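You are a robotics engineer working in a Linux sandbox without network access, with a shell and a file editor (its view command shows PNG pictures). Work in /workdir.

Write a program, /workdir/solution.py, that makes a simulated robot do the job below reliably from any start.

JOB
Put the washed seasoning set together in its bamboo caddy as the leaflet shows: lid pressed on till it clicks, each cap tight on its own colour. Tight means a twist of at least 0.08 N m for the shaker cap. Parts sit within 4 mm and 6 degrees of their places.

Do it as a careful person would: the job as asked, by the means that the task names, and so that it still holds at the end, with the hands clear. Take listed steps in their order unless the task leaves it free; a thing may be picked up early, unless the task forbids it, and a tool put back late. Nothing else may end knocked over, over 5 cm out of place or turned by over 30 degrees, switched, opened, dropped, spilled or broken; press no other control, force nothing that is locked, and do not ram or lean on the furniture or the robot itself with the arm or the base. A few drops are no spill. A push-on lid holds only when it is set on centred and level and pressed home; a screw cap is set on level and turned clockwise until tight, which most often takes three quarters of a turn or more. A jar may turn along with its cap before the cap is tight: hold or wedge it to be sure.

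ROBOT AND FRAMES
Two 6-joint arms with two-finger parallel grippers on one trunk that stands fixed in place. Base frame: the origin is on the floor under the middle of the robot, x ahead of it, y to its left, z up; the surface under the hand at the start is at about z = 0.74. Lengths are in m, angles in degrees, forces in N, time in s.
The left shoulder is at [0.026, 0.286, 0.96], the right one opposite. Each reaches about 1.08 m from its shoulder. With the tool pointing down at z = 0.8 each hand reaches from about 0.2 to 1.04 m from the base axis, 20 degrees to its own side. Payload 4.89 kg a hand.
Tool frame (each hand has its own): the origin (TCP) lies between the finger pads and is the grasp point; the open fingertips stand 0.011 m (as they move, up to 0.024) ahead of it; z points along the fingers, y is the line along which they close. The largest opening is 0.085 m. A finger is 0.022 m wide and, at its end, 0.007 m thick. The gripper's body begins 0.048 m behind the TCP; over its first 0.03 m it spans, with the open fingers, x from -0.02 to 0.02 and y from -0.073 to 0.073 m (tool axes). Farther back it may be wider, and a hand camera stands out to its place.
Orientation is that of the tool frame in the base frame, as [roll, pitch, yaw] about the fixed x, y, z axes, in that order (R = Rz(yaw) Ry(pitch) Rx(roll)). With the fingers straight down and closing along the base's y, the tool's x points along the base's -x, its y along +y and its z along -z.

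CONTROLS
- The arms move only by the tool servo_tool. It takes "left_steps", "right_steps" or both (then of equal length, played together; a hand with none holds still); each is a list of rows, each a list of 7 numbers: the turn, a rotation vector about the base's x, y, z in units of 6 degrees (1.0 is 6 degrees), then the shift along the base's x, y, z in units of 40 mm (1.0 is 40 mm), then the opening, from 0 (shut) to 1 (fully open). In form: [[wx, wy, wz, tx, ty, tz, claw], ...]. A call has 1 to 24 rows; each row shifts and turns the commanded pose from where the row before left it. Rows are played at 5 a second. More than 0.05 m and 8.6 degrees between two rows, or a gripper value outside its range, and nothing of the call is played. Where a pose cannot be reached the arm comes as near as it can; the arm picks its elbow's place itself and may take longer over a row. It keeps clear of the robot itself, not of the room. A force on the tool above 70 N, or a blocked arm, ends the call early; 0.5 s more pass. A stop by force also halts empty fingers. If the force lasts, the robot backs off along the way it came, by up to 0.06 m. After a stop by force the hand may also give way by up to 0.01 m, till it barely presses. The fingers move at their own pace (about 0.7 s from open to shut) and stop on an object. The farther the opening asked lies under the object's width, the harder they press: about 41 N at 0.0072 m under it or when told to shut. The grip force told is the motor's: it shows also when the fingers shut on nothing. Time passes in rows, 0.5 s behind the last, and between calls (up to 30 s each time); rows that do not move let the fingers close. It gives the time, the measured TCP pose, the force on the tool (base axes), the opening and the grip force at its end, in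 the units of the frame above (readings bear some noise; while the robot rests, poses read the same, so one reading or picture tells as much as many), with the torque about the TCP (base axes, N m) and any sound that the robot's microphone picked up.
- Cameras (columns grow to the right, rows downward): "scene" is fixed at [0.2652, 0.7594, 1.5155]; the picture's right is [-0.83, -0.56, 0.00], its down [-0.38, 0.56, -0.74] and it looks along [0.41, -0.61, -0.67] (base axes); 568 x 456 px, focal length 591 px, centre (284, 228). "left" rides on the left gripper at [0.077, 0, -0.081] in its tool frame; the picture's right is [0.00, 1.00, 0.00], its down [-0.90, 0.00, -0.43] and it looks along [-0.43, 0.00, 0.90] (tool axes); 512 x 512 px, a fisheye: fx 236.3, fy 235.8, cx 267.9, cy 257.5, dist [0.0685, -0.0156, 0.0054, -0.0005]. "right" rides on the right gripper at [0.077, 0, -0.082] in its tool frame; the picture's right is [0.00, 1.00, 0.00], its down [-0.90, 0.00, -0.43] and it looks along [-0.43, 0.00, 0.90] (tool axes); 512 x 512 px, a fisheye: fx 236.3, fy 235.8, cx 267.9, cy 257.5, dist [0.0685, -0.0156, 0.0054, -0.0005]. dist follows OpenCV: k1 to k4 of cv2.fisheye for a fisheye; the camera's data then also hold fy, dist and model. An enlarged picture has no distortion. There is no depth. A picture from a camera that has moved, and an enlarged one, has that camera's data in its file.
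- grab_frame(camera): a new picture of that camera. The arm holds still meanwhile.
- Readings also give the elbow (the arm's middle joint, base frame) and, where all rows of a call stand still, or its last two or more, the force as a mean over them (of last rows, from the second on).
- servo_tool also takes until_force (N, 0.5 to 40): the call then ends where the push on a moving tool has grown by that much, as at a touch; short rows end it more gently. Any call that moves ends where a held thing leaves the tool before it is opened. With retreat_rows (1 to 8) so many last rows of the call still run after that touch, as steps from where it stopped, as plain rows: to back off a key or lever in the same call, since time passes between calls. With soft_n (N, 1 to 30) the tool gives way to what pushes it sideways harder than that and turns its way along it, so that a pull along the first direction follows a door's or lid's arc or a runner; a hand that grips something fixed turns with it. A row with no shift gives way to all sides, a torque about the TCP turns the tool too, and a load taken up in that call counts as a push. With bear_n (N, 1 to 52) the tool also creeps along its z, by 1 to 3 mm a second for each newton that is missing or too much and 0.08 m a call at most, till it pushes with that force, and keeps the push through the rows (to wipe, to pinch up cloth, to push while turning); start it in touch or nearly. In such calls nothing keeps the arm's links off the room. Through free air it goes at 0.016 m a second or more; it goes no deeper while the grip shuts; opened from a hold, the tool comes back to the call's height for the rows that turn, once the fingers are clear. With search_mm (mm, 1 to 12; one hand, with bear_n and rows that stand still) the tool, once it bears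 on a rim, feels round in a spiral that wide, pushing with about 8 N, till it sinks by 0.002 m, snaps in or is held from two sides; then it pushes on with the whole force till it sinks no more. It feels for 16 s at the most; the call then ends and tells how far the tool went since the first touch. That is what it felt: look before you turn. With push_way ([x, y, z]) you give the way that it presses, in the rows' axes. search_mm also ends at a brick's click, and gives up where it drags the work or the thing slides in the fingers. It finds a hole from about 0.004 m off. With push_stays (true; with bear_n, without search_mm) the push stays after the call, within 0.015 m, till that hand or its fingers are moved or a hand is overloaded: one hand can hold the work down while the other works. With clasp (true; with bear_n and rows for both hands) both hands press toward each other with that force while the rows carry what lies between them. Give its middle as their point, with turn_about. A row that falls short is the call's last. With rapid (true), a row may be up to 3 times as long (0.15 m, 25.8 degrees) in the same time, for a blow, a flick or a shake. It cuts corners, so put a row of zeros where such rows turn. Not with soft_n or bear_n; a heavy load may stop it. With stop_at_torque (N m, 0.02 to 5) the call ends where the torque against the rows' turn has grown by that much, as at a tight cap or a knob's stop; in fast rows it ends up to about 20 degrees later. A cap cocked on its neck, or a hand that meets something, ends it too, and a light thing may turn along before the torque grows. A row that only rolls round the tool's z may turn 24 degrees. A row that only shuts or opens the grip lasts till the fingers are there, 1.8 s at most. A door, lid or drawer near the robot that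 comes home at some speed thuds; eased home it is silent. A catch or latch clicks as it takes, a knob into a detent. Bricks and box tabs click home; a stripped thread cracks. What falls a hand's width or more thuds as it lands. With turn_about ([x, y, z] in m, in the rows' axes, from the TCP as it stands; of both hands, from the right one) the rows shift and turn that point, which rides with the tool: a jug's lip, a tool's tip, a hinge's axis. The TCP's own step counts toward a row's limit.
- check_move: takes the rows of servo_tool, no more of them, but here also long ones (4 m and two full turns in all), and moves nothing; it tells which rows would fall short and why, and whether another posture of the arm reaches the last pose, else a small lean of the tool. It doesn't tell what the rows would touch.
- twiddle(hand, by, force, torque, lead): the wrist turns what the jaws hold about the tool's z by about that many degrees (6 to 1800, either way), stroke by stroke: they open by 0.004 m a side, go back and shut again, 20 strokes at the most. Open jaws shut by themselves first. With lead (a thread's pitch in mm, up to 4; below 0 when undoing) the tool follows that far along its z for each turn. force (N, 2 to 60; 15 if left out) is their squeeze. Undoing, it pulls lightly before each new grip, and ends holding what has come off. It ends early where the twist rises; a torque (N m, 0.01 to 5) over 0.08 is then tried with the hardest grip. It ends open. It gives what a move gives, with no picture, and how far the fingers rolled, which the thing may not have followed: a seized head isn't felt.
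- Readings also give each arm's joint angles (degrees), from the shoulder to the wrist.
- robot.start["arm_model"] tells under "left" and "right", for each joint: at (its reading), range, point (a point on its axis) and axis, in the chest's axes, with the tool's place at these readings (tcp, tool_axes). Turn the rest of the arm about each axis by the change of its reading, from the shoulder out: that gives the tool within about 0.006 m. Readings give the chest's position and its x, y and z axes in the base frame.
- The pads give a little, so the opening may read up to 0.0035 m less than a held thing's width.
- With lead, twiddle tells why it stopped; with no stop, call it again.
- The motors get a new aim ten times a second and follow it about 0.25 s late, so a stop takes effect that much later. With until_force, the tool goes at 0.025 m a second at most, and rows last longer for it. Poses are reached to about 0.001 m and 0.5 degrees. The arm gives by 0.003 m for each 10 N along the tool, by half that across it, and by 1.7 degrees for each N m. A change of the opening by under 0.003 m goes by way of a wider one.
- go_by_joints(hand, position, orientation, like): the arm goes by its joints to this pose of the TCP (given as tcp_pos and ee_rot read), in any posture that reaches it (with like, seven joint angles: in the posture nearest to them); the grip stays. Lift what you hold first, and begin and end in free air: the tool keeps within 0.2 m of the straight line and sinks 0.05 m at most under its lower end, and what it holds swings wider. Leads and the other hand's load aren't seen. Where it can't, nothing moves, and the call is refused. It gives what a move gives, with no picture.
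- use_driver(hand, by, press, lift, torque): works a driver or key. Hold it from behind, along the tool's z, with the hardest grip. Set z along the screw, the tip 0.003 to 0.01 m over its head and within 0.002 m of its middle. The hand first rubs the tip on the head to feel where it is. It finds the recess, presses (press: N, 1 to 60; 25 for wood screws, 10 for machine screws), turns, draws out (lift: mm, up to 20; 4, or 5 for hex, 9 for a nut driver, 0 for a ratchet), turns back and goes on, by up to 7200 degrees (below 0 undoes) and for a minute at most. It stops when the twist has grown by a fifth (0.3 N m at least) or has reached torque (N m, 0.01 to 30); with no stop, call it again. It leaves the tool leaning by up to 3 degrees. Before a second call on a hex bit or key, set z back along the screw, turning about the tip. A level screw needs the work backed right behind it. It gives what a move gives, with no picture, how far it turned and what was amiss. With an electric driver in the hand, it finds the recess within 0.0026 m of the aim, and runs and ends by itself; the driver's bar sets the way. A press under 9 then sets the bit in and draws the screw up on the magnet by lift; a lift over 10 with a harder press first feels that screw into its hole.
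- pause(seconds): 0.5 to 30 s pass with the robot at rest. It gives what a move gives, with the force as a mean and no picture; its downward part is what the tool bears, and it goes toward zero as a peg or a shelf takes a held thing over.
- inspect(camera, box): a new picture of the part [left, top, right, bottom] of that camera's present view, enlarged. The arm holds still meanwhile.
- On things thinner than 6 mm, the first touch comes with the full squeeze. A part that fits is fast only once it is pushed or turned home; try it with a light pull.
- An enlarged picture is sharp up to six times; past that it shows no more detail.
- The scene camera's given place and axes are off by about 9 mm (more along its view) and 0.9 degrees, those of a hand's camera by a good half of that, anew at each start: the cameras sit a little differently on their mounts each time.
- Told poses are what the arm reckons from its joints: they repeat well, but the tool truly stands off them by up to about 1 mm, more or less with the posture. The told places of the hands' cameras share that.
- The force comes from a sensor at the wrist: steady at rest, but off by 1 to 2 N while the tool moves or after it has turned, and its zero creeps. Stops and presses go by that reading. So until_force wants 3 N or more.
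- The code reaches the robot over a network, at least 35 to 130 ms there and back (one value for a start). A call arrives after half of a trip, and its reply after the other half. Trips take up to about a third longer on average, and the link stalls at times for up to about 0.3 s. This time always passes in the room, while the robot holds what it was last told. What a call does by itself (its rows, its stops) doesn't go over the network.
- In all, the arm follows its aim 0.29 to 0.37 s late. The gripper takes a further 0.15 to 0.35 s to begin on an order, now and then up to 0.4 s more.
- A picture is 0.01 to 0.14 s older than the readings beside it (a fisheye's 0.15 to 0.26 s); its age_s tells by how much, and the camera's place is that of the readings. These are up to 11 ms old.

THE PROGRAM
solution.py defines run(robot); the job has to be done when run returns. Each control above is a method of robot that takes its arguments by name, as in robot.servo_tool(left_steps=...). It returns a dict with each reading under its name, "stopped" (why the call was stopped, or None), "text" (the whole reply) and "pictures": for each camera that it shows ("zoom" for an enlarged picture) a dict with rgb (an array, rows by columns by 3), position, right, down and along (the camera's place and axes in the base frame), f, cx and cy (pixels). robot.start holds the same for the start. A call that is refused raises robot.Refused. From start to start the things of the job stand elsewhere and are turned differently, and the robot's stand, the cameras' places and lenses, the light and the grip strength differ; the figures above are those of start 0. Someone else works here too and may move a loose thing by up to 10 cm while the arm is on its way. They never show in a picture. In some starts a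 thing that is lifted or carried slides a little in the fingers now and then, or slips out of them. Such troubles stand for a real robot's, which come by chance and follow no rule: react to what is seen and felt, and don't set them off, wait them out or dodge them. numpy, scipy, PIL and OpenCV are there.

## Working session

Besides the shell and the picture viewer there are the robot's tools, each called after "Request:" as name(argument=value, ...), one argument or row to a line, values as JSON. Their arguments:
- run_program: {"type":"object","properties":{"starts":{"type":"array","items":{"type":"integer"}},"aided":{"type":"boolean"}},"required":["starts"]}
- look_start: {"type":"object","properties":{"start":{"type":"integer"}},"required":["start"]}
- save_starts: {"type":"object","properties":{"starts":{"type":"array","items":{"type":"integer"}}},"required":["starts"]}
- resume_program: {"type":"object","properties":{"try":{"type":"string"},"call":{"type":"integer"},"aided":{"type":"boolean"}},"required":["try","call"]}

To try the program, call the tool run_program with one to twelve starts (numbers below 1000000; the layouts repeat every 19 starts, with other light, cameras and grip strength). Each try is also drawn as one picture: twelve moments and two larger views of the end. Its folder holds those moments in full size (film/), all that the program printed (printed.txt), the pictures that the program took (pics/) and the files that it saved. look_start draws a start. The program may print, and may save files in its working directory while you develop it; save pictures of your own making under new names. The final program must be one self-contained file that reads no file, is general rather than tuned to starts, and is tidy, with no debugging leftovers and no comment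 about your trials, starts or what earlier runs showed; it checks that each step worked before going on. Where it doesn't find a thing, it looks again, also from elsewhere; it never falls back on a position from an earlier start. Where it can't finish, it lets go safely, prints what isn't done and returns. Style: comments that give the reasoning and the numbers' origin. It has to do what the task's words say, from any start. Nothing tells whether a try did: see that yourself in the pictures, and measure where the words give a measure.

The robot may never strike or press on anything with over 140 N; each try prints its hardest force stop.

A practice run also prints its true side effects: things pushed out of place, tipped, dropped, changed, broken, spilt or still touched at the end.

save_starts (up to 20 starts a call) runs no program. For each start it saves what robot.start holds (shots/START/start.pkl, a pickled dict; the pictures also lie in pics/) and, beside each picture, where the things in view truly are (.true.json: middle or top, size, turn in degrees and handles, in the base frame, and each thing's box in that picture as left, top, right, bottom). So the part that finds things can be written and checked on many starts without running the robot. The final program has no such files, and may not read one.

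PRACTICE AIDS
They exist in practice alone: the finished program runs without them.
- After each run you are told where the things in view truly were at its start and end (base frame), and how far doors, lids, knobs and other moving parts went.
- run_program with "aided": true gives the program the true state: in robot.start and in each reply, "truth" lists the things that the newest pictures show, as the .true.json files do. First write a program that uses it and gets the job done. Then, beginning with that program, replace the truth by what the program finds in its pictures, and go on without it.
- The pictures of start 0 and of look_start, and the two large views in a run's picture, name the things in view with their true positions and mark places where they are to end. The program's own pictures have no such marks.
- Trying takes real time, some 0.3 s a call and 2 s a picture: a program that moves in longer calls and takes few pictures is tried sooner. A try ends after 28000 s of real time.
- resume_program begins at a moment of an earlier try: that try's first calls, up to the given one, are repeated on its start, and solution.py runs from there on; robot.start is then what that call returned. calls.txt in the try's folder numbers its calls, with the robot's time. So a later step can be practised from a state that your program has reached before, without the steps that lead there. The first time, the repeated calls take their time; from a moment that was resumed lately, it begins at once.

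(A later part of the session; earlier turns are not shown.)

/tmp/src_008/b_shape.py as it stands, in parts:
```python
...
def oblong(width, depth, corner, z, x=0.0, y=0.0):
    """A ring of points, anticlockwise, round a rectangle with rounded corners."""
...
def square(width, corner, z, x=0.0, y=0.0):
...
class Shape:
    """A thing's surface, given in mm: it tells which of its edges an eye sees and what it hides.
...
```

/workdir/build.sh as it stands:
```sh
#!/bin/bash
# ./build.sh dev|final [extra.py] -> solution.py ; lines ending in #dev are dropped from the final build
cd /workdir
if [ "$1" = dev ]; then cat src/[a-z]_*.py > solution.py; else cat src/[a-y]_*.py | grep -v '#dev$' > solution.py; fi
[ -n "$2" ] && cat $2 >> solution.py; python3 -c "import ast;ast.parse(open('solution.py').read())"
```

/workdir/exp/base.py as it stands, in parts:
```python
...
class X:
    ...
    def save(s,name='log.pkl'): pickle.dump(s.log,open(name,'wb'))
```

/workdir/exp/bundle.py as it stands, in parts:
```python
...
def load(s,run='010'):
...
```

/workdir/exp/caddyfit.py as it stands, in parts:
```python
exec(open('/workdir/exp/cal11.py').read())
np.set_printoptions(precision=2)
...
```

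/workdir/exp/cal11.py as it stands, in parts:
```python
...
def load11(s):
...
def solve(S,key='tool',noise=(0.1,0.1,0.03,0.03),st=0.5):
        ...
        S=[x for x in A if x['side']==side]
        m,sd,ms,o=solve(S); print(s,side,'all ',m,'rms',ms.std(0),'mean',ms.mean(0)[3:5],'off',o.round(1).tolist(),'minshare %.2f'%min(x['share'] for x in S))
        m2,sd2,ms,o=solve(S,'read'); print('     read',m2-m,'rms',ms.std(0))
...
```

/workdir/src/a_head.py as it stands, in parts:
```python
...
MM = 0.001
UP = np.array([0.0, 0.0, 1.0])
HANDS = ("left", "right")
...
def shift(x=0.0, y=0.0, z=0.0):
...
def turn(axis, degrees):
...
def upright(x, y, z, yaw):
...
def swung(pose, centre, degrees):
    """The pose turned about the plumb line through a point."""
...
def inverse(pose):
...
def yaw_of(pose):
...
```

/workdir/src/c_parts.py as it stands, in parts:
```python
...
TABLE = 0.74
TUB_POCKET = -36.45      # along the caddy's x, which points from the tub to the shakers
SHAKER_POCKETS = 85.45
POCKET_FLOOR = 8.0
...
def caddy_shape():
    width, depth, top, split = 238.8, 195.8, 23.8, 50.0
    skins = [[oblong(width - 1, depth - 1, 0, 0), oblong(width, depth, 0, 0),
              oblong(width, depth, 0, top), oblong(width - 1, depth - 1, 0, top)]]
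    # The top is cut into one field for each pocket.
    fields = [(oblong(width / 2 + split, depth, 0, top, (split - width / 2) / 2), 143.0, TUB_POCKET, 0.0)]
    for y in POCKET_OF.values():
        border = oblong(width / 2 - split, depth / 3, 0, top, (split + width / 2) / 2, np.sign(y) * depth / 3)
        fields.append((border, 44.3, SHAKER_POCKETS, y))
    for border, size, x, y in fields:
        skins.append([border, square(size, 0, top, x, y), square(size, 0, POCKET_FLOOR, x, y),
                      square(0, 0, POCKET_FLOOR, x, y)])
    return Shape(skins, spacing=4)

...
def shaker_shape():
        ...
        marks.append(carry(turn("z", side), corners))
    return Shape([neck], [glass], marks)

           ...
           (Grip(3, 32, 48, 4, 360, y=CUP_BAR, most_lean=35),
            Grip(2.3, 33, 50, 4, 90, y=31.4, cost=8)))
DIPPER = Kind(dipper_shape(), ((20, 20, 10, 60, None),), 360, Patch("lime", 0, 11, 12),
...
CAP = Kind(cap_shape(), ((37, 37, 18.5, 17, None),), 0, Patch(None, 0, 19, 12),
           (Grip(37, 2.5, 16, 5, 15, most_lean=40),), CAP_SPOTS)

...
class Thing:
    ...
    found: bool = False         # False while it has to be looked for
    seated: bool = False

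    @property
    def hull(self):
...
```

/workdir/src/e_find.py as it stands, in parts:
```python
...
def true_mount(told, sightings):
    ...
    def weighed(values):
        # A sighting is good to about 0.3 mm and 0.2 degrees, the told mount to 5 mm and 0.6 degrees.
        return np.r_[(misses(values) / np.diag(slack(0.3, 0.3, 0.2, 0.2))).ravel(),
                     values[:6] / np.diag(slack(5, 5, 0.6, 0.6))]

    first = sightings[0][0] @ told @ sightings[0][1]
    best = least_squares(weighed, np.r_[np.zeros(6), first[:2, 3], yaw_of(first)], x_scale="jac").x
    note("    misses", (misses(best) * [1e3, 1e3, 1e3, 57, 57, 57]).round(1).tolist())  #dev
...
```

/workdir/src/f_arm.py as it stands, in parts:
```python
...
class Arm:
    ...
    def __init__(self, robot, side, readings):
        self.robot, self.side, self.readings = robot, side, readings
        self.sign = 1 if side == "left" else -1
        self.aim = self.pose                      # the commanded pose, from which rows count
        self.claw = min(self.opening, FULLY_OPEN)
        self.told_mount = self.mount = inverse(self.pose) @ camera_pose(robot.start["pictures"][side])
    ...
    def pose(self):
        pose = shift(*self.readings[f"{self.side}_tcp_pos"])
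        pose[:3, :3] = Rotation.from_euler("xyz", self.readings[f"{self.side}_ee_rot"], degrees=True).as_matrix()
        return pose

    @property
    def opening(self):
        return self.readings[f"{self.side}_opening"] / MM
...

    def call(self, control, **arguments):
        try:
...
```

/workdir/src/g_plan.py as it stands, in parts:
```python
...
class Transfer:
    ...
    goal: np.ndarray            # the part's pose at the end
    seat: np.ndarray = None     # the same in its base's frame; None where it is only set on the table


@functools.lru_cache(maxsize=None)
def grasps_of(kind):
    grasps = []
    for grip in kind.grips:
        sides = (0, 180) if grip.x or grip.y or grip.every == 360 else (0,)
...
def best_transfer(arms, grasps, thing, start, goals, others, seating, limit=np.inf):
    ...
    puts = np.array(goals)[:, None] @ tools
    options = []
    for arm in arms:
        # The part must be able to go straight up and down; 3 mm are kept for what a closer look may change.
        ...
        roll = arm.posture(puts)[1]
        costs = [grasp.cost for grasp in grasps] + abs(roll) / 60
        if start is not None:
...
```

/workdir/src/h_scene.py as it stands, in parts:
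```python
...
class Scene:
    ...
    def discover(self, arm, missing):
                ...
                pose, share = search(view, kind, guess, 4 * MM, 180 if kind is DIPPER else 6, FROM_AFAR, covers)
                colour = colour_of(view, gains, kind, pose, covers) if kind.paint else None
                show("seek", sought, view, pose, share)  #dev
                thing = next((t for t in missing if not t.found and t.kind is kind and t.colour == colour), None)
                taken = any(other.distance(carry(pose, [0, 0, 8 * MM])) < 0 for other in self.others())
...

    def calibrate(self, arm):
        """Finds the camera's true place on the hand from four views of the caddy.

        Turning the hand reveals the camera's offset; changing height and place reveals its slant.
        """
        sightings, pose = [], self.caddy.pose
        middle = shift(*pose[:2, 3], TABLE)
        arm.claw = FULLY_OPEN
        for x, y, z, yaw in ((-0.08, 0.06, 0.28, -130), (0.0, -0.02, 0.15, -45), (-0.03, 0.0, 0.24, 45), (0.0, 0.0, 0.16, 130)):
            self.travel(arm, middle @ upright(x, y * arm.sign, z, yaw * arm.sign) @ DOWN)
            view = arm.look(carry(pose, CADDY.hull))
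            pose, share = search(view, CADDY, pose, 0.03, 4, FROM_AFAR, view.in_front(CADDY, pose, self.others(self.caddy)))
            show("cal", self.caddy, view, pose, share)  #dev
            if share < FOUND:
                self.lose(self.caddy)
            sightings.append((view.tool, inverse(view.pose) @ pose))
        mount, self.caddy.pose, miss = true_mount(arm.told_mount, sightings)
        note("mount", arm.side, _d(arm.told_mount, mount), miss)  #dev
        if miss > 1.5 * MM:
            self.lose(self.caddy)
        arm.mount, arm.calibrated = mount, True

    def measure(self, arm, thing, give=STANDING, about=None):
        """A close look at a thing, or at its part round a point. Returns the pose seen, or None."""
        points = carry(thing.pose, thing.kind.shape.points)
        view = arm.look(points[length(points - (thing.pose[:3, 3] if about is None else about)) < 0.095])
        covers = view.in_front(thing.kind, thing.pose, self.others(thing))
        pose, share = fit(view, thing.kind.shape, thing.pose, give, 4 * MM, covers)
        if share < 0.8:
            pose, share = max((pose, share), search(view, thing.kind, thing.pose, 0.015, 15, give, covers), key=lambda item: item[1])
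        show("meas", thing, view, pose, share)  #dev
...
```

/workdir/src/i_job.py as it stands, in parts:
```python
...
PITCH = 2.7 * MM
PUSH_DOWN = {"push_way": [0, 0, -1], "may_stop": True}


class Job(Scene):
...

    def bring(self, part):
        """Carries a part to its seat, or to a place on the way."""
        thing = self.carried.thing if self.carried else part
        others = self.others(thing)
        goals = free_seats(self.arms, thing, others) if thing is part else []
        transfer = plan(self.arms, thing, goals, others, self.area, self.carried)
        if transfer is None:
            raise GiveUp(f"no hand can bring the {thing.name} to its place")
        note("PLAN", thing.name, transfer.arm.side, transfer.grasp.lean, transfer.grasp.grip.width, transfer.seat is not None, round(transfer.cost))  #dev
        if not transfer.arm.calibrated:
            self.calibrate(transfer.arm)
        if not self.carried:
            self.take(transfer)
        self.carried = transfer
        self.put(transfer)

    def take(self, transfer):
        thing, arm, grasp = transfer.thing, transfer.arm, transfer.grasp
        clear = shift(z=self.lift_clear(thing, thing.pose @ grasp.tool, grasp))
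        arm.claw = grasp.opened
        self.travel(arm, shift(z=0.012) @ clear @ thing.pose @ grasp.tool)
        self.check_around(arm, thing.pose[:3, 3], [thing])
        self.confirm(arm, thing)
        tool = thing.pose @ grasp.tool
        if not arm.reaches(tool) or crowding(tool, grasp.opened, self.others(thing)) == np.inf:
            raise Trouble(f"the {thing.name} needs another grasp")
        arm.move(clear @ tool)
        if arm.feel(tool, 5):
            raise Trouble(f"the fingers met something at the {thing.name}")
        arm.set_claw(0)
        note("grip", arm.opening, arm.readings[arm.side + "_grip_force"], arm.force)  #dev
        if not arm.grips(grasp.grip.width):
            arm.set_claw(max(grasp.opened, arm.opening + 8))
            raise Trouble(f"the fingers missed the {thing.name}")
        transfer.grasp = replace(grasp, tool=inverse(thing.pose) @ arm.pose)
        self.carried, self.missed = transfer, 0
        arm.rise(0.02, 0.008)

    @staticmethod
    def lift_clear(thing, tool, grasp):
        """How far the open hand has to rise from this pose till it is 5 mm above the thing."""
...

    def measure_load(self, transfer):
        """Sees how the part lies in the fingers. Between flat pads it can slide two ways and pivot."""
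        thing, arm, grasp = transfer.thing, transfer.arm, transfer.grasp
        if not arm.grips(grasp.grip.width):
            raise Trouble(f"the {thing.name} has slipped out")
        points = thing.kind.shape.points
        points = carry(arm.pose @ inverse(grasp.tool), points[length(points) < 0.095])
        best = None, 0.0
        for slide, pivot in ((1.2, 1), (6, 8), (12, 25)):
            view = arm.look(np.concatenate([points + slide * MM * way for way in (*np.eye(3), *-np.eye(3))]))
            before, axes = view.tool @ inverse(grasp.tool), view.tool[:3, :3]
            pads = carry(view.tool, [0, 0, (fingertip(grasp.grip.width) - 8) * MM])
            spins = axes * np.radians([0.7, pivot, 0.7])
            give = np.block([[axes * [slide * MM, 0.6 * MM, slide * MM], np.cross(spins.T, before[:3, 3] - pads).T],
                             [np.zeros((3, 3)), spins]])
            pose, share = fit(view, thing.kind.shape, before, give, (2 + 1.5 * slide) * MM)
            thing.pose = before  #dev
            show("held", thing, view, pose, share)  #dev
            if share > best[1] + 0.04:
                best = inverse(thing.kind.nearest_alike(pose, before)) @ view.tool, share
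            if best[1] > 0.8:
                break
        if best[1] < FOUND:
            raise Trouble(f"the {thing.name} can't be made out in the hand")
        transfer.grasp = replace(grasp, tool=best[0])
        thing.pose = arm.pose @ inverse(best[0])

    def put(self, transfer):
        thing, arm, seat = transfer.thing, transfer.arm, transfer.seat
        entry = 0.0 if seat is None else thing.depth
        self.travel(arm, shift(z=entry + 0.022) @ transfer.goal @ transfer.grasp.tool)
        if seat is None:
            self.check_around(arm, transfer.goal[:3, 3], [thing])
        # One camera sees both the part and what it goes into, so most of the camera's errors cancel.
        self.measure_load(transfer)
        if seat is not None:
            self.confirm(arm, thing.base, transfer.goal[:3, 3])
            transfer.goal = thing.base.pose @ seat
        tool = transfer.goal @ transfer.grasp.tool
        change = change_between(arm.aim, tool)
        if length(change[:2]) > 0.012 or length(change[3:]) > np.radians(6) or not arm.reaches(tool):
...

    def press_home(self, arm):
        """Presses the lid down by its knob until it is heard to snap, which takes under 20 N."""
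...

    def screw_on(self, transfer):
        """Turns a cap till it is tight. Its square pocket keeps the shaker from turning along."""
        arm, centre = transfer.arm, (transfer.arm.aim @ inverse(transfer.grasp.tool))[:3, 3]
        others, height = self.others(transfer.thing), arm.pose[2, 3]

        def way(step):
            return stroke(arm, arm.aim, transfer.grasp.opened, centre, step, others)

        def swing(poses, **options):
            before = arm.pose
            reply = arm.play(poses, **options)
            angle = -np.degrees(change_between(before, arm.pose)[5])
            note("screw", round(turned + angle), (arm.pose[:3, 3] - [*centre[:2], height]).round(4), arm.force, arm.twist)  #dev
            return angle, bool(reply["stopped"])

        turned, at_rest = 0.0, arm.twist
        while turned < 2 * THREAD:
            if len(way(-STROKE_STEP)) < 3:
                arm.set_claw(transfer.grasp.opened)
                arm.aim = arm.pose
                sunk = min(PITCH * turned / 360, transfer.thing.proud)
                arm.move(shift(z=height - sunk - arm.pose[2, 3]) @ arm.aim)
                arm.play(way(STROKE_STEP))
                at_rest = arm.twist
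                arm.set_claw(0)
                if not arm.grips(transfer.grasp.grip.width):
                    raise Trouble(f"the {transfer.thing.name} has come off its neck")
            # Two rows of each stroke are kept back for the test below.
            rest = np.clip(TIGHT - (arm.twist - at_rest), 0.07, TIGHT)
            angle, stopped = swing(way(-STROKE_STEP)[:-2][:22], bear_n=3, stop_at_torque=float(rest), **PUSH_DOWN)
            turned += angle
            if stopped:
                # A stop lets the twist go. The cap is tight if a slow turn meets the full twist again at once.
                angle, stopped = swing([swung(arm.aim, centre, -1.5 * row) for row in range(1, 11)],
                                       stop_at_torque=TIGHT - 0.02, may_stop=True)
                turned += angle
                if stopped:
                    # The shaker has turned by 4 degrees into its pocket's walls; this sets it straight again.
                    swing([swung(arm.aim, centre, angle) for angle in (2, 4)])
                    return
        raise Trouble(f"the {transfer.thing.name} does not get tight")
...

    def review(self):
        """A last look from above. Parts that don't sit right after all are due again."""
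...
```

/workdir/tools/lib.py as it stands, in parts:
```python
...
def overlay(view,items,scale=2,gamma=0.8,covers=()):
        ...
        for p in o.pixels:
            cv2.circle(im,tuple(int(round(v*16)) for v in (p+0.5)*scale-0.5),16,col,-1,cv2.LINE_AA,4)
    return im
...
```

```bash
cd /workdir && export OMP_NUM_THREADS=1 OPENBLAS_NUM_THREADS=1; grep -e " v5[5-9] " -e " v6[0-9] " -e " v7[0-2] " runs/010_start38/log.txt | cut -c1-100; sed -i 's/,16,col,-1/,24,col,-1/' tools/lib.py; python3 tools/sv.py 010 38 a1 3 0.55 56 62 49; python3 tools/sv.py 010 55 a2 3 0.55 75 77 43; python3 tools/sv.py 010 39 a3 3 0.55 54 41 43; python3 -c "
from PIL import Image
ims=[Image.open(f'v/a{i}.png') for i in (1,2,3)]
o=Image.new('RGB',(ims[0].width,sum(i.height for i in ims)));y=0
for i in ims:o.paste(i,(0,y));y+=i.height
o.save('v/a1.png')"
```

```text
[162 272s]   v55 meas corner cup 0.96  [ 0.7  0.3  0.2 -0.  -0.  -0.1]
[169 283s]   v56 held corner cup 0.64  [-1.  -0.1 -0.5  0.2 -0.3  0.1]
[170 283s]   v57 held corner cup 0.63  [-1.1 -0.3 -0.5  0.4 -0.3  0.1]
[171 283s]   v58 held corner cup 0.53  [10.  -0.1  4.5 -0.1 11.8 -0.2]
[172 283s]   v59 meas tub 0.86  [-0.4  1.4  0.1  0.1  0.1 -0.2]
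[179 292s]   v60 held corner cup 0.64  [-0.  -0.1 -0.1  0.2 -0.1  0. ]
[180 292s]   v61 held corner cup 0.58  [-0.  -0.1 -0.1  0.1 -0.1  0. ]
[181 292s]   v62 held corner cup 0.63  [-1.9  1.   5.6 -0.5  1.3 -0.1]
[182 292s]   v63 meas tub 0.88  [-0.1  0.1  0.2  0.1  0.1  0.1]
[189 302s]   v64 held corner cup 0.63  [-0.  -0.2 -0.1  0.2 -0.   0.1]
[190 302s]   v65 held corner cup 0.60  [-0.  -0.1  0.1  0.1  0.   0. ]
[191 302s]   v66 held corner cup 0.53  [ 8.2  0.   5.9 -0.2 10.1  0. ]
[192 302s]   v67 meas tub 0.88  [-0.  -0.   0.1  0.   0.1 -0.2]
[199 311s]   v68 held corner cup 0.63  [ 0.  -0.1 -0.1  0.2 -0.   0. ]
[200 311s]   v69 held corner cup 0.62  [ 0.  -0.1  0.   0.1  0.   0. ]
[201 311s]   v70 held corner cup 0.63  [-2.1  1.   6.7 -0.7  1.6 -0.2]
[202 311s]   v71 meas tub 0.85  [-1.2  0.4  0.2  0.1  0.1  0.3]
[208 322s]   v72 meas corner cup 0.93  [-0.   0.9  0.1  0.  -0.3  0.1]
```

View /workdir/v/a1.png

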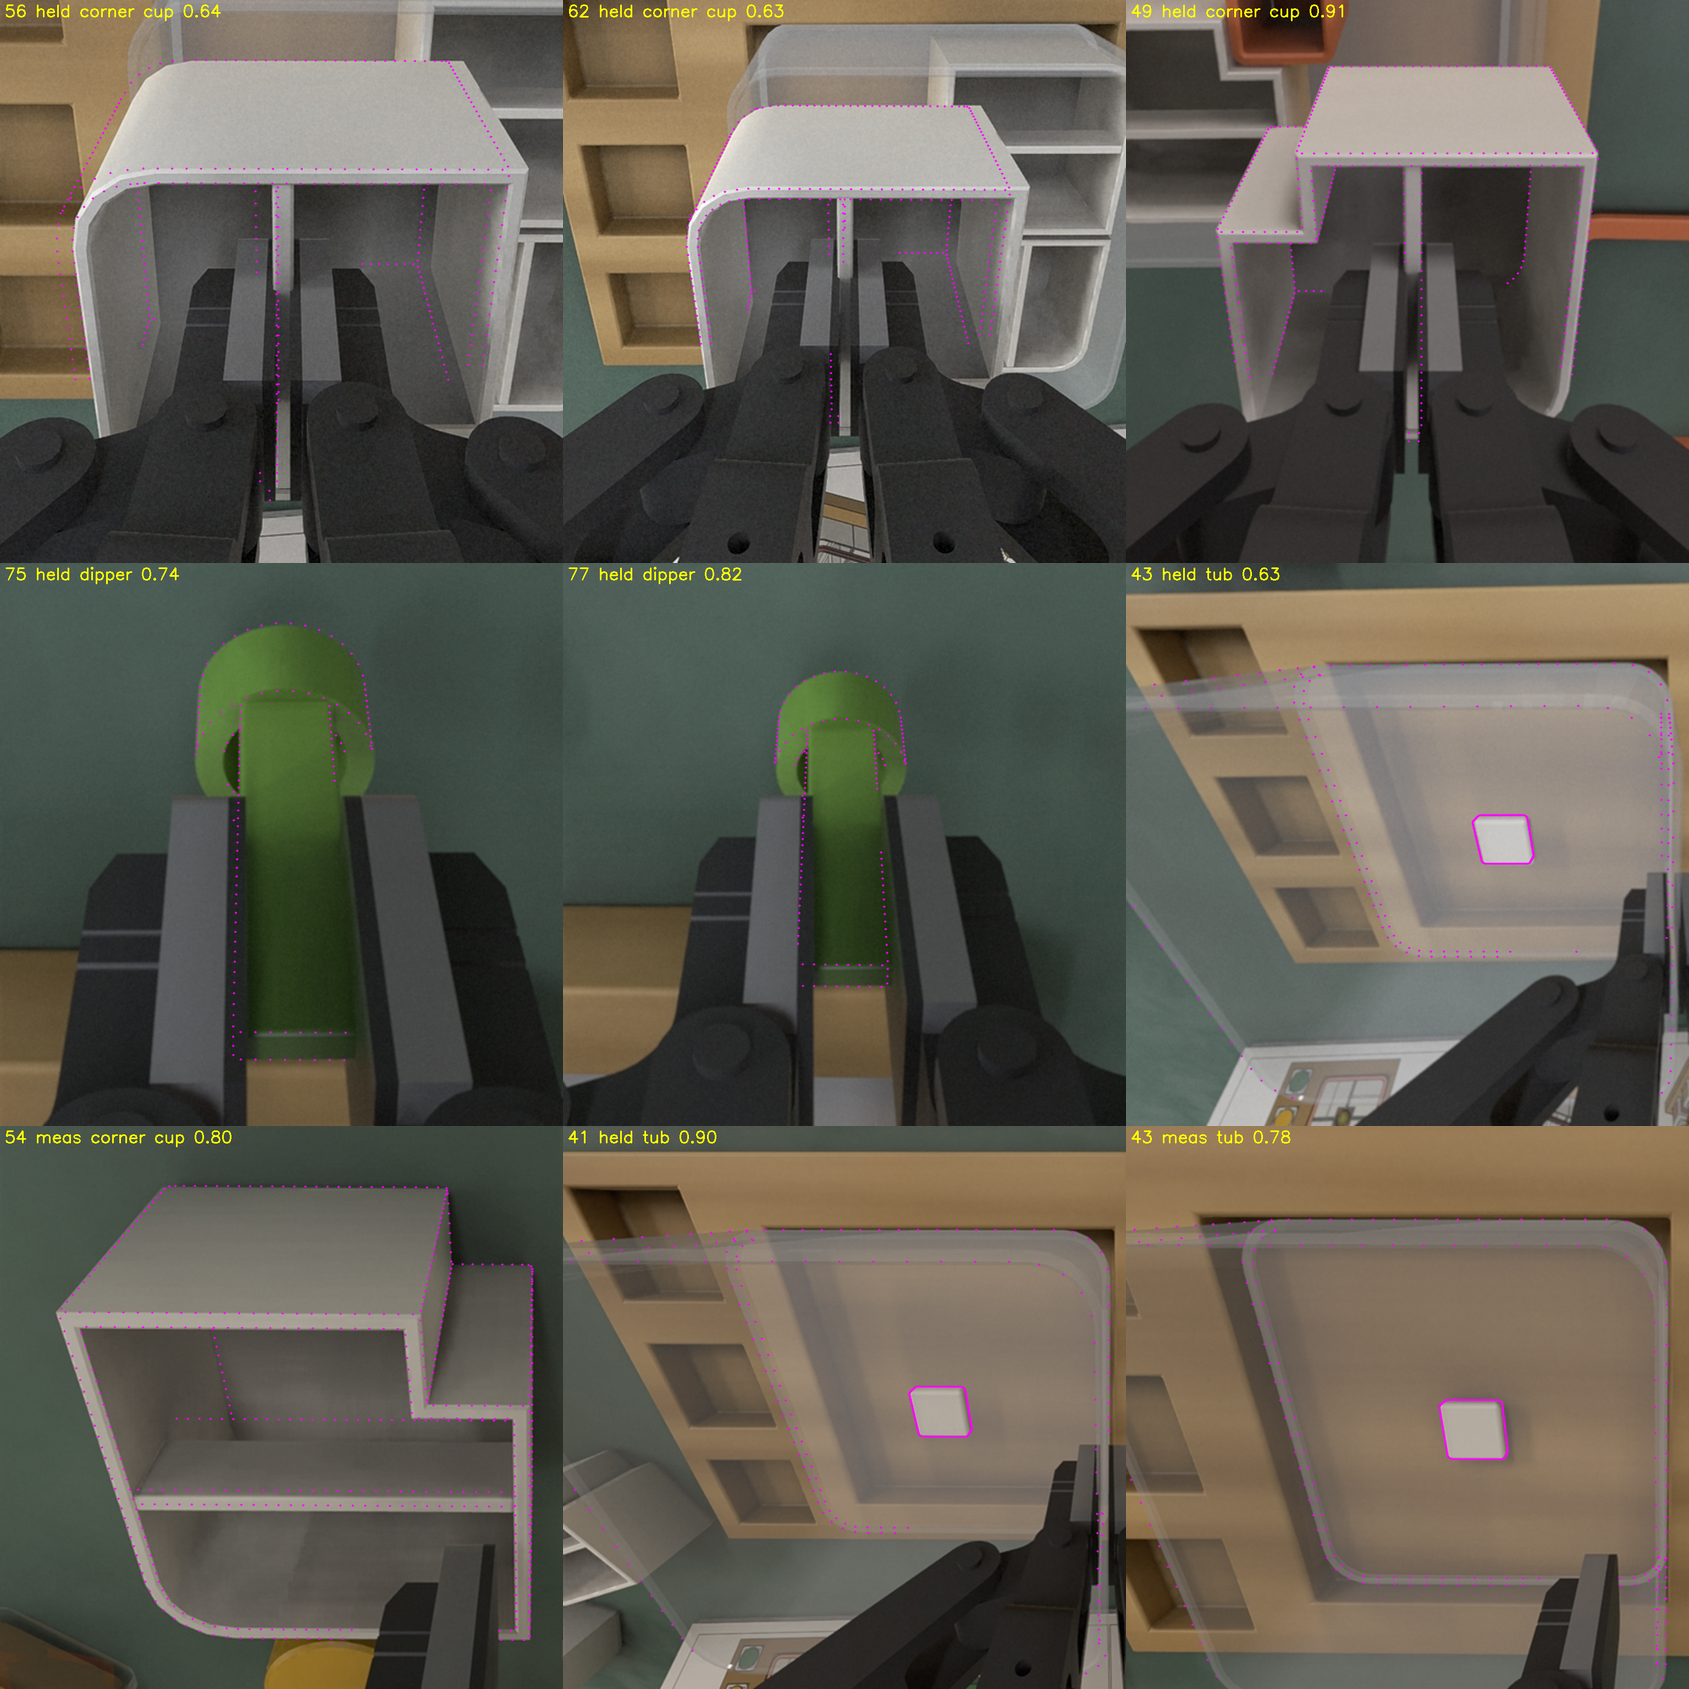

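```bash
cd /workdir && export OMP_NUM_THREADS=1 OPENBLAS_NUM_THREADS=1; cat > /tmp/t1.py <<'EOF'
exec(open('/workdir/tools/lib.py').read())
np.set_printoptions(precision=2)
for s in range(0,19,2):
    st=pickle.load(open(f'/workdir/shots/{s}/start.pkl','rb'))
    rob=types.SimpleNamespace(start=st); o=[]
    for side in HANDS:
        a=Arm(rob,side,dict(st)); m=a.told_mount
        o+=[m[:3,3]*1e3,Rotation.from_matrix(m[:3,:3]).as_euler('xyz',degrees=True),(np.array(st['arm_model'][side]['tcp'])+st['chest position']-a.pose[:3,3])*1e3]
    print(s,*o)
EOF
python3 /tmp/t1.py
```

```text
0 [ 76.34  -0.23 -80.77] [-25.53   0.07  89.86] [ 0.3 -0.1  0.1] [ 77.56  -0.04 -81.84] [-25.45   0.01  89.86] [0.1 0.  0.1]
2 [ 76.5  -0.1 -80.8] [-25.47   0.01  90.02] [-0.1  0.1  0.1] [ 77.2    0.87 -81.9 ] [-25.43   0.01  89.97] [-0.1  0.1 -0.2]
4 [ 76.96   0.7  -80.73] [-25.55   0.08  90.07] [ 0.2  0.  -0.1] [ 76.8  -1.1 -81.6] [-25.51   0.13  90.05] [ 0.  -0.1 -0.1]
6 [ 77.1  -0.5 -80.7] [-25.52  -0.04  89.94] [ 0.3  0.2 -0.1] [ 76.46   0.3  -82.13] [-25.48   0.02  89.91] [ 0.1  0.  -0.1]
8 [ 76.4   0.6 -80.6] [-25.48  -0.05  90.05] [-0.2  0.   0.1] [ 77.86  -0.14 -82.04] [-25.47  -0.02  89.99] [-0.2 -0.1  0.1]
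10 [ 77.26  -0.7  -80.63] [-25.48  -0.02  89.9 ] [ 0.3 -0.1  0. ] [ 75.9   0.4 -82. ] [-25.51  -0.02  89.98] [ 0.3 -0.1  0.1]
12 [ 76.5    0.46 -80.8 ] [-25.49   0.06  90.14] [ 0.1  0.1 -0.1] [ 77.5   -0.06 -82.1 ] [-25.46   0.02  90.15] [0.  0.1 0.1]
14 [ 76.4  -0.4 -80.9] [-25.46  -0.08  89.98] [0.1 0.1 0.1] [ 77.5   1.1 -81.9] [-25.46  -0.06  89.97] [ 0.1  0.3 -0.1]
16 [ 77.2  -0.5 -80.4] [-25.51  -0.1   89.92] [ 0.1  0.1 -0.2] [ 76.34   1.03 -82.07] [-25.48  -0.08  90.  ] [0.  0.  0.1]
18 [ 76.2   0.1 -80.6] [-25.52   0.01  90.03] [ 0.1 -0.3  0.3] [ 77.66   0.41 -82.04] [-25.42  -0.    90.05] [ 0.  -0.4  0.2]
```

```bash
cd /workdir && rm -rf /tmp/src_010 && cp -r src /tmp/src_010 && python3 - <<'EOF'
import re
def sub(path, old, new):
    s=open(path).read(); assert s.count(old)==1,(path,old,s.count(old)); open(path,'w').write(s.replace(old,new))
P='src/c_parts.py'
sub(P,"TUB_POCKET = -36.45      #","TUB_POCKET = -36.4       #")
sub(P,"SHAKER_POCKETS = 85.45","SHAKER_POCKETS = 85.6")
sub(P,"238.8, 195.8, 23.8, 50.0","238.9, 195.9, 23.5, 50.0")
sub(P,"oblong(width - 1, depth - 1, 0, 0), oblong(width, depth, 0, 0),","oblong(width - 2, depth - 2, 0, 0), oblong(width - 1, depth - 1, 0, 0),")
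sub(P,"143.0, TUB_POCKET","142.8, TUB_POCKET")
sub(P,"(border, 44.3,","(border, 44.0,")
sub(P,"""        skins.append([border, square(size, 0, top, x, y), square(size, 0, POCKET_FLOOR, x, y),
                      square(0, 0, POCKET_FLOOR, x, y)])
    return Shape(skins, spacing=4)""","""        skins.append([border, square(size, 0, top, x, y), square(size, 0, POCKET_FLOOR, x, y)])
    return Shape(skins, spacing=3)""")
sub(P,"# The top is cut into one field for each pocket.","# The top is cut into one field for each pocket. The pockets' floors lie in shadow and are left out.")
sub(P,"Shape([neck], [glass], marks)","Shape([neck, glass], marks=marks)")
sub(P,"""            Grip(2.3, 33, 50, 4, 90, y=31.4, cost=8)))""","""            Grip(2.3, 33, 50, 4, 180, y=31.4, most_lean=15, cost=8),
            Grip(65, 28, 50, 5, 90, cost=4)))""")
sub(P,"Grip(37, 2.5, 16, 5, 15","Grip(37, 3, 16, 5, 15")
sub(P,"""    seated: bool = False
""","""    seated: bool = False
    mishaps: tuple = ()         # the hand's poses on it with which something went wrong
""")
P='src/e_find.py'
sub(P,"""        # A sighting is good to about 0.3 mm and 0.2 degrees, the told mount to 5 mm and 0.6 degrees.
        return np.r_[(misses(values) / np.diag(slack(0.3, 0.3, 0.2, 0.2))).ravel(),
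                     values[:6] / np.diag(slack(5, 5, 0.6, 0.6))]""","""        # A sighting's place is good to about 0.3 mm. Its slant mostly repeats what was assumed.
        return (misses(values) / np.diag(slack(0.3, 0.4, 2, 0.2))).ravel()""")
sub(P,"""    first = sightings[0][0] @ told @ sightings[0][1]
""","""    first = sightings[0][0] @ told @ sightings[0][1]
""")
P='src/f_arm.py'
sub(P,"""        self.sign = 1 if side == "left" else -1
""","""        self.sign = 1 if side == "left" else -1
        self.bias = np.zeros(6)                   # how the readings differ from the poses that come with pictures
""")
sub(P,"""degrees=True).as_matrix()
        return pose

    @property
    def opening""","""degrees=True).as_matrix()
        return nudged(pose, -self.bias)

    @property
    def opening""")
sub(P,"""    def call(self, control""",'''    def match_readings(self, poses, cameras):
        """Brings the readings in line with the cameras' poses, which differ from them by up to 1 mm.

        The pairs are spread evenly round the hand's axis. So their mean difference is the part
        that is fixed in the room, and what remains turns with the hand and belongs to the mount.
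        """
        pairs = list(zip(poses, cameras))
        bias = np.mean([change_between(camera @ inverse(self.told_mount), pose) for pose, camera in pairs], axis=0)
        rest = [change_between(self.told_mount, inverse(nudged(pose, -bias)) @ camera) for pose, camera in pairs]
        self.told_mount = nudged(self.told_mount, np.mean(rest, axis=0))
        self.bias, self.aim = self.bias + bias, nudged(self.aim, -bias)

    def call(self, control''')
P='src/h_scene.py'
s=open(P).read()
a=s.index("    def calibrate(self, arm):"); b=s.index("    def measure(self")
s=s[:a]+'''    def calibrate(self, arm):
        """Finds the camera's true place on the hand from eight views of the caddy.

        Rolling the hand on the spot shows the camera's offset; doing so at two heights shows its slant.
        """
        poses, cameras, seen, caddy = [], [], [], self.caddy.pose
        arm.claw = FULLY_OPEN
        for back, height, rolls in ((0.0, 0.135, (-135, -45, 45, 135)), (0.14, 0.33, (135, 45, -45, -135))):
            spot = arm.drawn_in(shift(*self.caddy.pose[:2, 3] + [-back, back * arm.sign], TABLE + height) @ DOWN)
            for roll in rolls:
                self.travel(arm, swung(spot, spot[:3, 3], roll + arm.posture(spot)[2]))
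                view = arm.look(carry(caddy, CADDY.hull))
                covers = view.in_front(CADDY, caddy, self.others(self.caddy))
                caddy, share = search(view, CADDY, caddy, 0.03, 4, FROM_AFAR, covers)
                caddy, _ = fit(view, CADDY.shape, caddy, FROM_AFAR, MM, covers)
                show("cal", self.caddy, view, caddy, share)  #dev
                if share < FOUND:
                    self.lose(self.caddy)
                poses.append(arm.pose)
                cameras.append(camera_pose(view.lens))
                seen.append(inverse(view.pose) @ caddy)
        arm.match_readings(poses, cameras)
        mount, self.caddy.pose, miss = true_mount(arm.told_mount, list(zip(cameras @ inverse(arm.told_mount), seen)))
        note("mount", arm.side, _d(arm.told_mount, mount), round(miss / MM, 2), (arm.told_mount[:3, 3] / MM).round(2), _d(np.eye(4), nudged(np.eye(4), arm.bias)))  #dev
        # Sightings agree to 1 mm unless the caddy was moved meanwhile.
        if miss > 2 * MM:
            self.lose(self.caddy)
        arm.mount, arm.calibrated = mount, True

'''+s[b:]
open(P,'w').write(s)
EOF
export OMP_NUM_THREADS=1 OPENBLAS_NUM_THREADS=1; cat > /tmp/t1.py <<'EOF'
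exec(open('/workdir/exp/cal11.py').read())
np.set_printoptions(precision=2)
for s in map(int,sys.argv[1:]):
    A=load11(s)
    for side in (0,1):
        S=[x for x in A if x['side']==side]
        m,sd,ms,o=solve(S); print(s,side,'all ',m,'rms',ms.std(0),'mean',ms.mean(0)[3:5],'off z',o[:,2],'minshare %.2f'%min(x['share'] for x in S))
        for extra in (0,1):
            pose=upright(*S[0]['p'][:2,3]+0.004,TABLE,-90); sg=[]
            for x in S:
                if x['station'] in (0,3):
                    pose,sh=search(x['view'],CADDY,pose,0.03,4,FROM_AFAR)
                    if extra: pose,sh=fit(x['view'],CADDY.shape,pose,FROM_AFAR,MM)
                    sg.append((x['tool'],inverse(x['view'].pose)@pose))
            M,p,miss=true_mount(S[0]['told'],sg); print('    ',extra,change_between(S[0]['told'],M)*K-m,round(miss*1e3,2))
EOF
python3 /tmp/t1.py 38 39 > /tmp/o1 & python3 /tmp/t1.py 53 55; wait; cat /tmp/o1
```

```text
53 0 all  [-0.86  0.93 -5.3  -0.37 -0.16  0.42] rms [0.17 0.14 0.18 0.08 0.12 0.02] mean [-0.03 -0.12] off z [-0.15 -0.04  0.03  0.13] minshare 0.90
     0 [-0.03  0.2  -0.11 -0.01  0.01  0.07] 0.46
     1 [ 0.05  0.13 -0.12 -0.01  0.    0.07] 0.55
53 1 all  [  2.74  -2.79 -10.73   0.07   0.35   0.62] rms [0.14 0.17 0.27 0.09 0.12 0.03] mean [ 0.03 -0.01] off z [-0.19 -0.07  0.04  0.19] minshare 0.91
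     0 [-0.07  0.31  0.01  0.03  0.03  0.1 ] 0.45
     1 [-0.12  0.46 -0.14  0.06  0.04  0.1 ] 0.36
55 0 all  [ 5.59 -3.78 -3.22 -0.05 -0.08  0.31] rms [0.22 0.12 0.25 0.07 0.09 0.02] mean [ 0.05 -0.03] off z [-0.05  0.1  -0.04 -0.02] minshare 0.88
     0 [-0.07  0.1  -0.05  0.01  0.03  0.01] 0.59
     1 [ 0.02  0.11 -0.09  0.01  0.01  0.02] 0.8
55 1 all  [  3.63  -0.01 -11.04   0.01   0.5   -0.36] rms [0.16 0.12 0.16 0.07 0.11 0.03] mean [ 0.07 -0.05] off z [ 0.01  0.03 -0.08 -0.  ] minshare 0.93
     0 [-0.08  0.16  0.03  0.03  0.02 -0.03] 0.53
     1 [-0.11  0.17 -0.08  0.03  0.02 -0.03] 0.41
38 0 all  [  4.04   1.42 -10.77  -0.32   0.03  -0.17] rms [0.15 0.11 0.27 0.08 0.1  0.02] mean [ 0.16 -0.02] off z [ 0.09  0.26 -0.   -0.39] minshare 0.94
     0 [-0.1   0.22 -0.11  0.03  0.01  0.03] 0.57
     1 [-0.03  0.06 -0.23  0.01  0.01  0.03] 0.7
38 1 all  [ 7.3   2.08 -7.84  0.23 -0.08  0.24] rms [0.17 0.13 0.24 0.08 0.12 0.03] mean [ 0.16 -0.08] off z [-0.13  0.02 -0.09  0.17] minshare 0.91
     0 [-0.16  0.11 -0.06 -0.01  0.03  0.06] 0.37
     1 [-0.1   0.05 -0.07 -0.02  0.02  0.06] 0.37
39 0 all  [ 1.14  1.86 -6.91  0.19 -0.29  0.  ] rms [0.18 0.14 0.21 0.08 0.1  0.01] mean [-0.    0.02] off z [-0.05  0.05 -0.06  0.04] minshare 0.93
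     0 [-0.1   0.08 -0.13  0.02  0.02 -0.03] 0.59
     1 [ 0.01  0.17 -0.09  0.03  0.01 -0.02] 0.52
39 1 all  [-2.65  6.54  2.51 -0.18  0.21 -0.03] rms [0.18 0.11 0.23 0.09 0.11 0.04] mean [0.09 0.11] off z [-0.01  0.09 -0.01 -0.06] minshare 0.92
     0 [ 0.12  0.09  0.01  0.   -0.04  0.03] 0.56
     1 [ 0.08  0.09 -0.    0.   -0.03  0.02] 0.49
```

```bash
cd /workdir && cat > tools/ed.py <<'EOF'
def sub(path, old, new):
    path='/workdir/src/'+path if '/' not in path else path
    s=open(path).read(); assert s.count(old)==1,(path,old,s.count(old)); open(path,'w').write(s.replace(old,new))
def between(path, a, b, new):
    path='/workdir/src/'+path if '/' not in path else path
    s=open(path).read(); i=s.index(a); j=s.index(b,i+1) if b else len(s); open(path,'w').write(s[:i]+new+s[j:])
EOF
python3 - <<'EOF'
exec(open('/workdir/tools/ed.py').read())
sub('h_scene.py',"                caddy, _ = fit(view, CADDY.shape, caddy, FROM_AFAR, MM, covers)\n","")
sub('g_plan.py',"""None where it is only set on the table

""","""None where it is only set on the table

    @property
    def arrived(self):
        return self.thing.rests_at(self.goal, 0.0 if self.seat is None else self.thing.proud)

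""")
sub('g_plan.py',"""    options = []
    for arm in arms:""","""    dislikes = np.array([grasp.cost for grasp in grasps])
    for mishap in thing.mishaps:
        dislikes += 20 * (length(tools[:, :3, 3] - mishap[:3, 3]) < 0.015) * (np.abs(tools[:, :3, 1] @ mishap[:3, 1]) > 0.9)
    options = []
    for arm in arms:""")
sub('g_plan.py',"costs = [grasp.cost for grasp in grasps] + abs(roll) / 60","costs = dislikes + abs(roll) / 60")
between('i_job.py',"    def bring(self","    @staticmethod",'''    def bring(self, part):
        """Carries a part to its seat and fastens it, or sets it down on the way to take it anew."""
        thing = self.carried.thing if self.carried else part
        others = self.others(thing)
        goals = free_seats(self.arms, thing, others) if thing is part and self.missed < 2 else []
        transfer = plan(self.arms, thing, goals, others, self.area, self.carried)
        if transfer is None:
            raise GiveUp(f"no hand can bring the {thing.name} to its place")
        note("PLAN", thing.name, transfer.arm.side, transfer.grasp.lean, transfer.grasp.grip.width, transfer.seat is not None, round(transfer.cost))  #dev
        if not transfer.arm.calibrated:
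            self.calibrate(transfer.arm)
        # A lid or cap that is on already is only fastened: lifting it might lift what it sits on.
        arrived = transfer.arrived
        if not self.carried:
            self.take(transfer)
        self.carried = transfer
        if not arrived:
            self.line_up(transfer)
            self.lower(transfer)
        if transfer.seat is not None and thing.kind is LID:
            self.press_home(transfer.arm)
        if transfer.seat is not None and thing.kind is CAP:
            self.screw_on(transfer)
        self.let_go(transfer)
        self.check_rest(transfer)

    def take(self, transfer):
        thing, arm, grasp = transfer.thing, transfer.arm, transfer.grasp
        clear = shift(z=self.lift_clear(thing, thing.pose @ grasp.tool, grasp))
        arm.claw = grasp.opened
        self.travel(arm, shift(z=0.012) @ clear @ thing.pose @ grasp.tool)
        self.check_around(arm, thing.pose[:3, 3], [thing])
        self.confirm(arm, thing)
        tool = thing.pose @ grasp.tool
        if not arm.reaches(tool) or crowding(tool, grasp.opened, self.others(thing)) == np.inf:
            raise Trouble(f"the {thing.name} needs another grasp")
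        arm.move(clear @ tool)
        if arm.feel(tool, 5):
            thing.mishaps += (grasp.tool,)
            raise Trouble(f"the fingers met something at the {thing.name}")
        arm.set_claw(0)
        note("grip", round(arm.opening, 1), arm.readings[arm.side + "_grip_force"], arm.force)  #dev
        if not arm.grips(grasp.grip.width):
            arm.set_claw(max(grasp.opened, arm.opening + 8))
            thing.mishaps += (grasp.tool,)
            raise Trouble(f"the fingers missed the {thing.name}")
        transfer.grasp = replace(grasp, tool=inverse(thing.pose) @ arm.pose)

''')
between('i_job.py',"    def measure_load","    def press_home",'''    def measure_load(self, transfer):
        """Sees how the part lies in the fingers. It mostly slides straight down, but may also drift and pivot."""
        thing, arm, grasp = transfer.thing, transfer.arm, transfer.grasp
        if not arm.grips(grasp.grip.width):
            raise Trouble(f"the {thing.name} has slipped out")
        points = thing.kind.shape.points
        points = carry(arm.pose @ inverse(grasp.tool), points[length(points) < 0.095])
        best = None, 0.0
        for slide, drift, pivot in ((3, 0.5 + abs(grasp.lean) / 30, 0.7), (8, 3, 6), (10, 10, 20)):
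            view = arm.look(np.concatenate([points + slide * MM * way for way in (*np.eye(3), *-np.eye(3))]))
            before, closing = view.tool @ inverse(grasp.tool), view.tool[:3, 1]
            axes = np.c_[np.cross(closing, UP), closing, UP]
            pads = carry(view.tool, [0, 0, (fingertip(grasp.grip.width) - 8) * MM])
            spins = axes * np.radians([0.7, pivot, 0.7])
            give = np.block([[axes * [drift, 0.6, slide] * MM, np.cross(spins.T, before[:3, 3] - pads).T],
                             [np.zeros((3, 3)), spins]])
            pose, share = fit(view, thing.kind.shape, before, give, (2 + 1.5 * slide) * MM)
            thing.pose = before  #dev
            show("held", thing, view, pose, share)  #dev
            if share > best[1] + 0.1:
                best = inverse(thing.kind.nearest_alike(pose, before)) @ view.tool, share
            if best[1] > 0.75:
                break
        if best[1] < FOUND:
            raise Trouble(f"the {thing.name} can't be made out in the hand")
        transfer.grasp = replace(grasp, tool=best[0])
        thing.pose = arm.pose @ inverse(best[0])

    def line_up(self, transfer):
        """Carries a part over its goal. One camera sees both from there, so most of its errors cancel."""
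        thing, arm, seat = transfer.thing, transfer.arm, transfer.seat
        entry = 0.0 if seat is None else thing.depth
        arm.rise(0.02, 0.008)
        self.travel(arm, shift(z=entry + 0.022) @ transfer.goal @ transfer.grasp.tool)
        self.measure_load(transfer)
        if seat is None:
            self.check_around(arm, transfer.goal[:3, 3], [thing])
        else:
            self.confirm(arm, thing.base, transfer.goal[:3, 3])
            transfer.goal = thing.base.pose @ seat
        tool = transfer.goal @ transfer.grasp.tool
        change = change_between(arm.aim, tool)
        if length(change[:2]) > 0.012 or length(change[3:]) > np.radians(6) or not arm.reaches(tool):
            raise Trouble(f"the {thing.name} has to be lined up anew")
        arm.move(shift(z=entry + 0.01) @ tool)

    def lower(self, transfer):
        """Lowers a part till it touches. If it is caught on a rim, it hops round that spot in a spiral 2 mm wide."""
        thing, arm = transfer.thing, transfer.arm
        for hop in range(12):
            goal = shift(*carry(turn("z", 137.5 * hop), [0.65 * MM * np.sqrt(hop), 0, 0])) @ transfer.goal
            if hop:
                arm.move(shift(z=thing.pose[2, 3] - goal[2, 3] + 5 * MM) @ goal @ transfer.grasp.tool)
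            touched = arm.feel(shift(z=-8 * MM) @ goal @ transfer.grasp.tool)
            thing.pose = arm.pose @ inverse(transfer.grasp.tool)
            note("down", hop, touched, _d(goal, thing.pose), arm.force)  #dev
            if not replace(transfer, goal=goal).arrived:
                # It may be down all the same, if it has slid in the fingers meanwhile.
                self.measure_load(transfer)
            if touched and replace(transfer, goal=goal).arrived:
                thing.pose = transfer.goal
                return
            if not touched or thing.pose[2, 3] > goal[2, 3] + thing.depth + 3 * MM:
                break
        self.missed += 1
        thing.mishaps += (transfer.grasp.tool,)
        raise Trouble(f"the {thing.name} does not go down to its place")

    def let_go(self, transfer):
        thing, arm, grasp = transfer.thing, transfer.arm, transfer.grasp
        arm.set_claw(grasp.opened)
        self.carried, self.missed = None, 0
        arm.rise(self.lift_clear(thing, arm.pose, grasp) + 0.025)
        arm.settle()

    def check_rest(self, transfer):
        """Sees where a part has come to rest, and whether that is its seat."""
        thing, arm, seat = transfer.thing, transfer.arm, transfer.seat
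        pose = self.measure(arm, thing, slack(2, 2, 1.5, 3))
        if pose is None:
            self.lose(thing)
        thing.pose, level = pose, upright(*pose[:2, 3], transfer.goal[2, 3], yaw_of(pose))
        if thing.rests_at(level):
            thing.pose = level
        if seat is None:
            return
        if not thing.rests_at(transfer.goal):
            self.confirm(arm, thing.base, pose[:3, 3])      # it may have given way
        if not thing.rests_at(thing.base.pose @ seat):
            raise Trouble(f"the {thing.name} doesn't sit right")
        thing.pose, thing.seated = thing.kind.nearest_alike(thing.pose, thing.base.pose), True

''')
between('i_job.py',"    def screw_on","    def review",'''    def screw_on(self, transfer):
        """Turns a cap down its thread till it is tight. Its square pocket keeps the shaker from turning along."""
        thing, arm, grasp = transfer.thing, transfer.arm, transfer.grasp
        centre, others = (arm.aim @ inverse(grasp.tool))[:3, 3], self.others(thing)
        # The hand runs 0.5 mm ahead of the thread, which presses the cap on with 2 N.
        height, turned = arm.aim[2, 3] - 0.5 * MM, 0.0

        def way(step):
            return stroke(arm, arm.aim, grasp.opened, centre, step, others)

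        def tighten(step, rows, torque):
            """Turns on clockwise; tells whether the twist has stopped it."""
            nonlocal turned
            before, angles = arm.aim, step * np.arange(1, rows + 1)
            sunk = np.minimum(PITCH * (turned + angles) / 360, thing.proud)
            poses = [shift(z=height - down - before[2, 3]) @ swung(before, centre, -angle) for angle, down in zip(angles, sunk)]
            stopped = arm.play(poses, may_stop=True, stop_at_torque=float(torque))["stopped"]
            turned -= np.degrees(change_between(before, arm.aim)[5])
            note("screw", round(turned), ((arm.pose[:3, 3] - [*centre[:2], height]) / MM).round(1), arm.force, arm.twist, round(arm.opening, 1))  #dev
            if stopped and "torque" not in stopped:
                raise Trouble(stopped)
            return bool(stopped)

        at_rest, firm = arm.twist, 0
        while turned < 2 * THREAD:
            if firm or len(way(-STROKE_STEP)) < 3:
                arm.set_claw(grasp.opened)
                arm.play([arm.aim, *way(STROKE_STEP)])
                at_rest = arm.twist
                arm.set_claw(0)
                note("regrip", arm.force, at_rest, arm.twist)  #dev
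                if not arm.grips(grasp.grip.width):
                    raise Trouble(f"the {thing.name} has come off its neck")
            # Two rows of each stroke are kept back. A stop lets the twist go, so it counts only
            # if a slow turn through these 15 degrees meets the twist again.
            rows = min(len(way(-STROKE_STEP)) - 2, 22)
            held = tighten(STROKE_STEP, rows, np.clip(TIGHT - (arm.twist - at_rest), 0.07, TIGHT)) and tighten(1.5, 10, TIGHT)
            firm = firm + 1 if held else 0
            # Short of the thread's end, it has to hold with three grips in a row.
            if firm >= (1 if turned > 0.85 * THREAD else 3):
                # The shaker has turned by 4 degrees into its pocket's walls; this sets it straight again.
                arm.play([swung(arm.aim, centre, angle) for angle in (2, 4)])
                return
        raise Trouble(f"the {thing.name} does not get tight")

    def back_off(self):
        """After a trouble: lets go of a part that is down or lost, and lifts the hands straight up out of the work."""
        if self.carried and not self.carried.arm.grips(self.carried.grasp.grip.width):
            self.carried.thing.found = False
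        if self.carried and (self.carried.arrived or not self.carried.thing.found):
            with contextlib.suppress(Trouble):
                self.carried.arm.set_claw(self.carried.grasp.opened)
            self.carried, self.missed = None, 0
        for arm in self.arms:
            lift = TABLE + 0.17 - arm.aim[2, 3]
            if lift > 0:
                with contextlib.suppress(Trouble):
                    arm.rise(lift)
                    arm.settle()
        if self.carried:
            self.carried.thing.pose = self.carried.arm.pose @ inverse(self.carried.grasp.tool)

''')
sub('h_scene.py',"""                colour = colour_of(view, gains, kind, pose, covers) if kind.paint else None
""","""                left = [thing for thing in missing if thing.kind is kind and not thing.found]
                colour = colour_of(view, gains, kind, pose, covers) if kind.paint and len(left) > 1 else left[0].colour
""")
sub('h_scene.py',"next((t for t in missing if not t.found and t.kind is kind and t.colour == colour), None)","next((thing for thing in left if thing.colour == colour), None)")
sub('i_job.py',"""PUSH_DOWN = {"push_way": [0, 0, -1], "may_stop": True}
""","""PUSH_DOWN = {"push_way": [0, 0, -1], "may_stop": True}
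""")
EOF
./build.sh dev && python3 tools/names.py; cat exp/plantest.py | head -50
```

```text
undefined set() unused set()
unused defs ['__getattr__']
exec(open('/workdir/tools/lib.py').read())
for s in (map(int,sys.argv[1:]) if sys.argv[1:] else range(19)):
    d=pickle.load(open(f'shots/{s}/start.pkl','rb')); robot=types.SimpleNamespace(start=d)
    arms=[Arm(robot,h,dict(d)) for h in HANDS]
    if s==0:
        for a in arms: print(a.base,a.sidestep,a.wrist_link,a.tool_length,a.span)
    caddy=Thing('caddy',CADDY); parts=leaflet_steps(caddy); T=truth(s)
    for p in [caddy]+parts:
        t=[t for t in T if t['name']==NAMES.get(p.name,p.name)][0]; T.remove(t); p.pose=upright(*t['centre'][:2],TABLE,t['yaw'])
    lf=Thing('leaflet',LEAFLET,pose=shift(caddy.pose[0,3]+0.2,caddy.pose[1,3],TABLE)@turn('y',30))
    area=cv2.convexHull(np.float32([p.pose[:2,3] for p in parts]))[:,0]
    out=[];t0=time.time()
    for p in parts:
        others=[o for o in [caddy,lf]+parts if o is not p]
        goals=free_seats(arms,p,others)
        txt=''
        for k in range(4):
            tr=plan(arms,p,goals,others,area)
            if tr is None: txt+='NONE'; p.pose=goals[0]; break
            txt+=f"{tr.arm.side[0].upper()}{tr.grasp.lean}{'*' if tr.grasp.grip.cost else ''}"+(f"({tr.cost-tr.grasp.cost:.0f})" if tr.cost-tr.grasp.cost>9 else ''); p.pose=tr.goal
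            if tr.seat is not None:
                if len(p.seats)==1: p.pose=goals[0]
                break
            txt+='>'
        p.seated=True; out.append(p.name.split()[-1][:2]+':'+txt)
    print(s,' '.join(out),'%.0fs'%(time.time()-t0))
```

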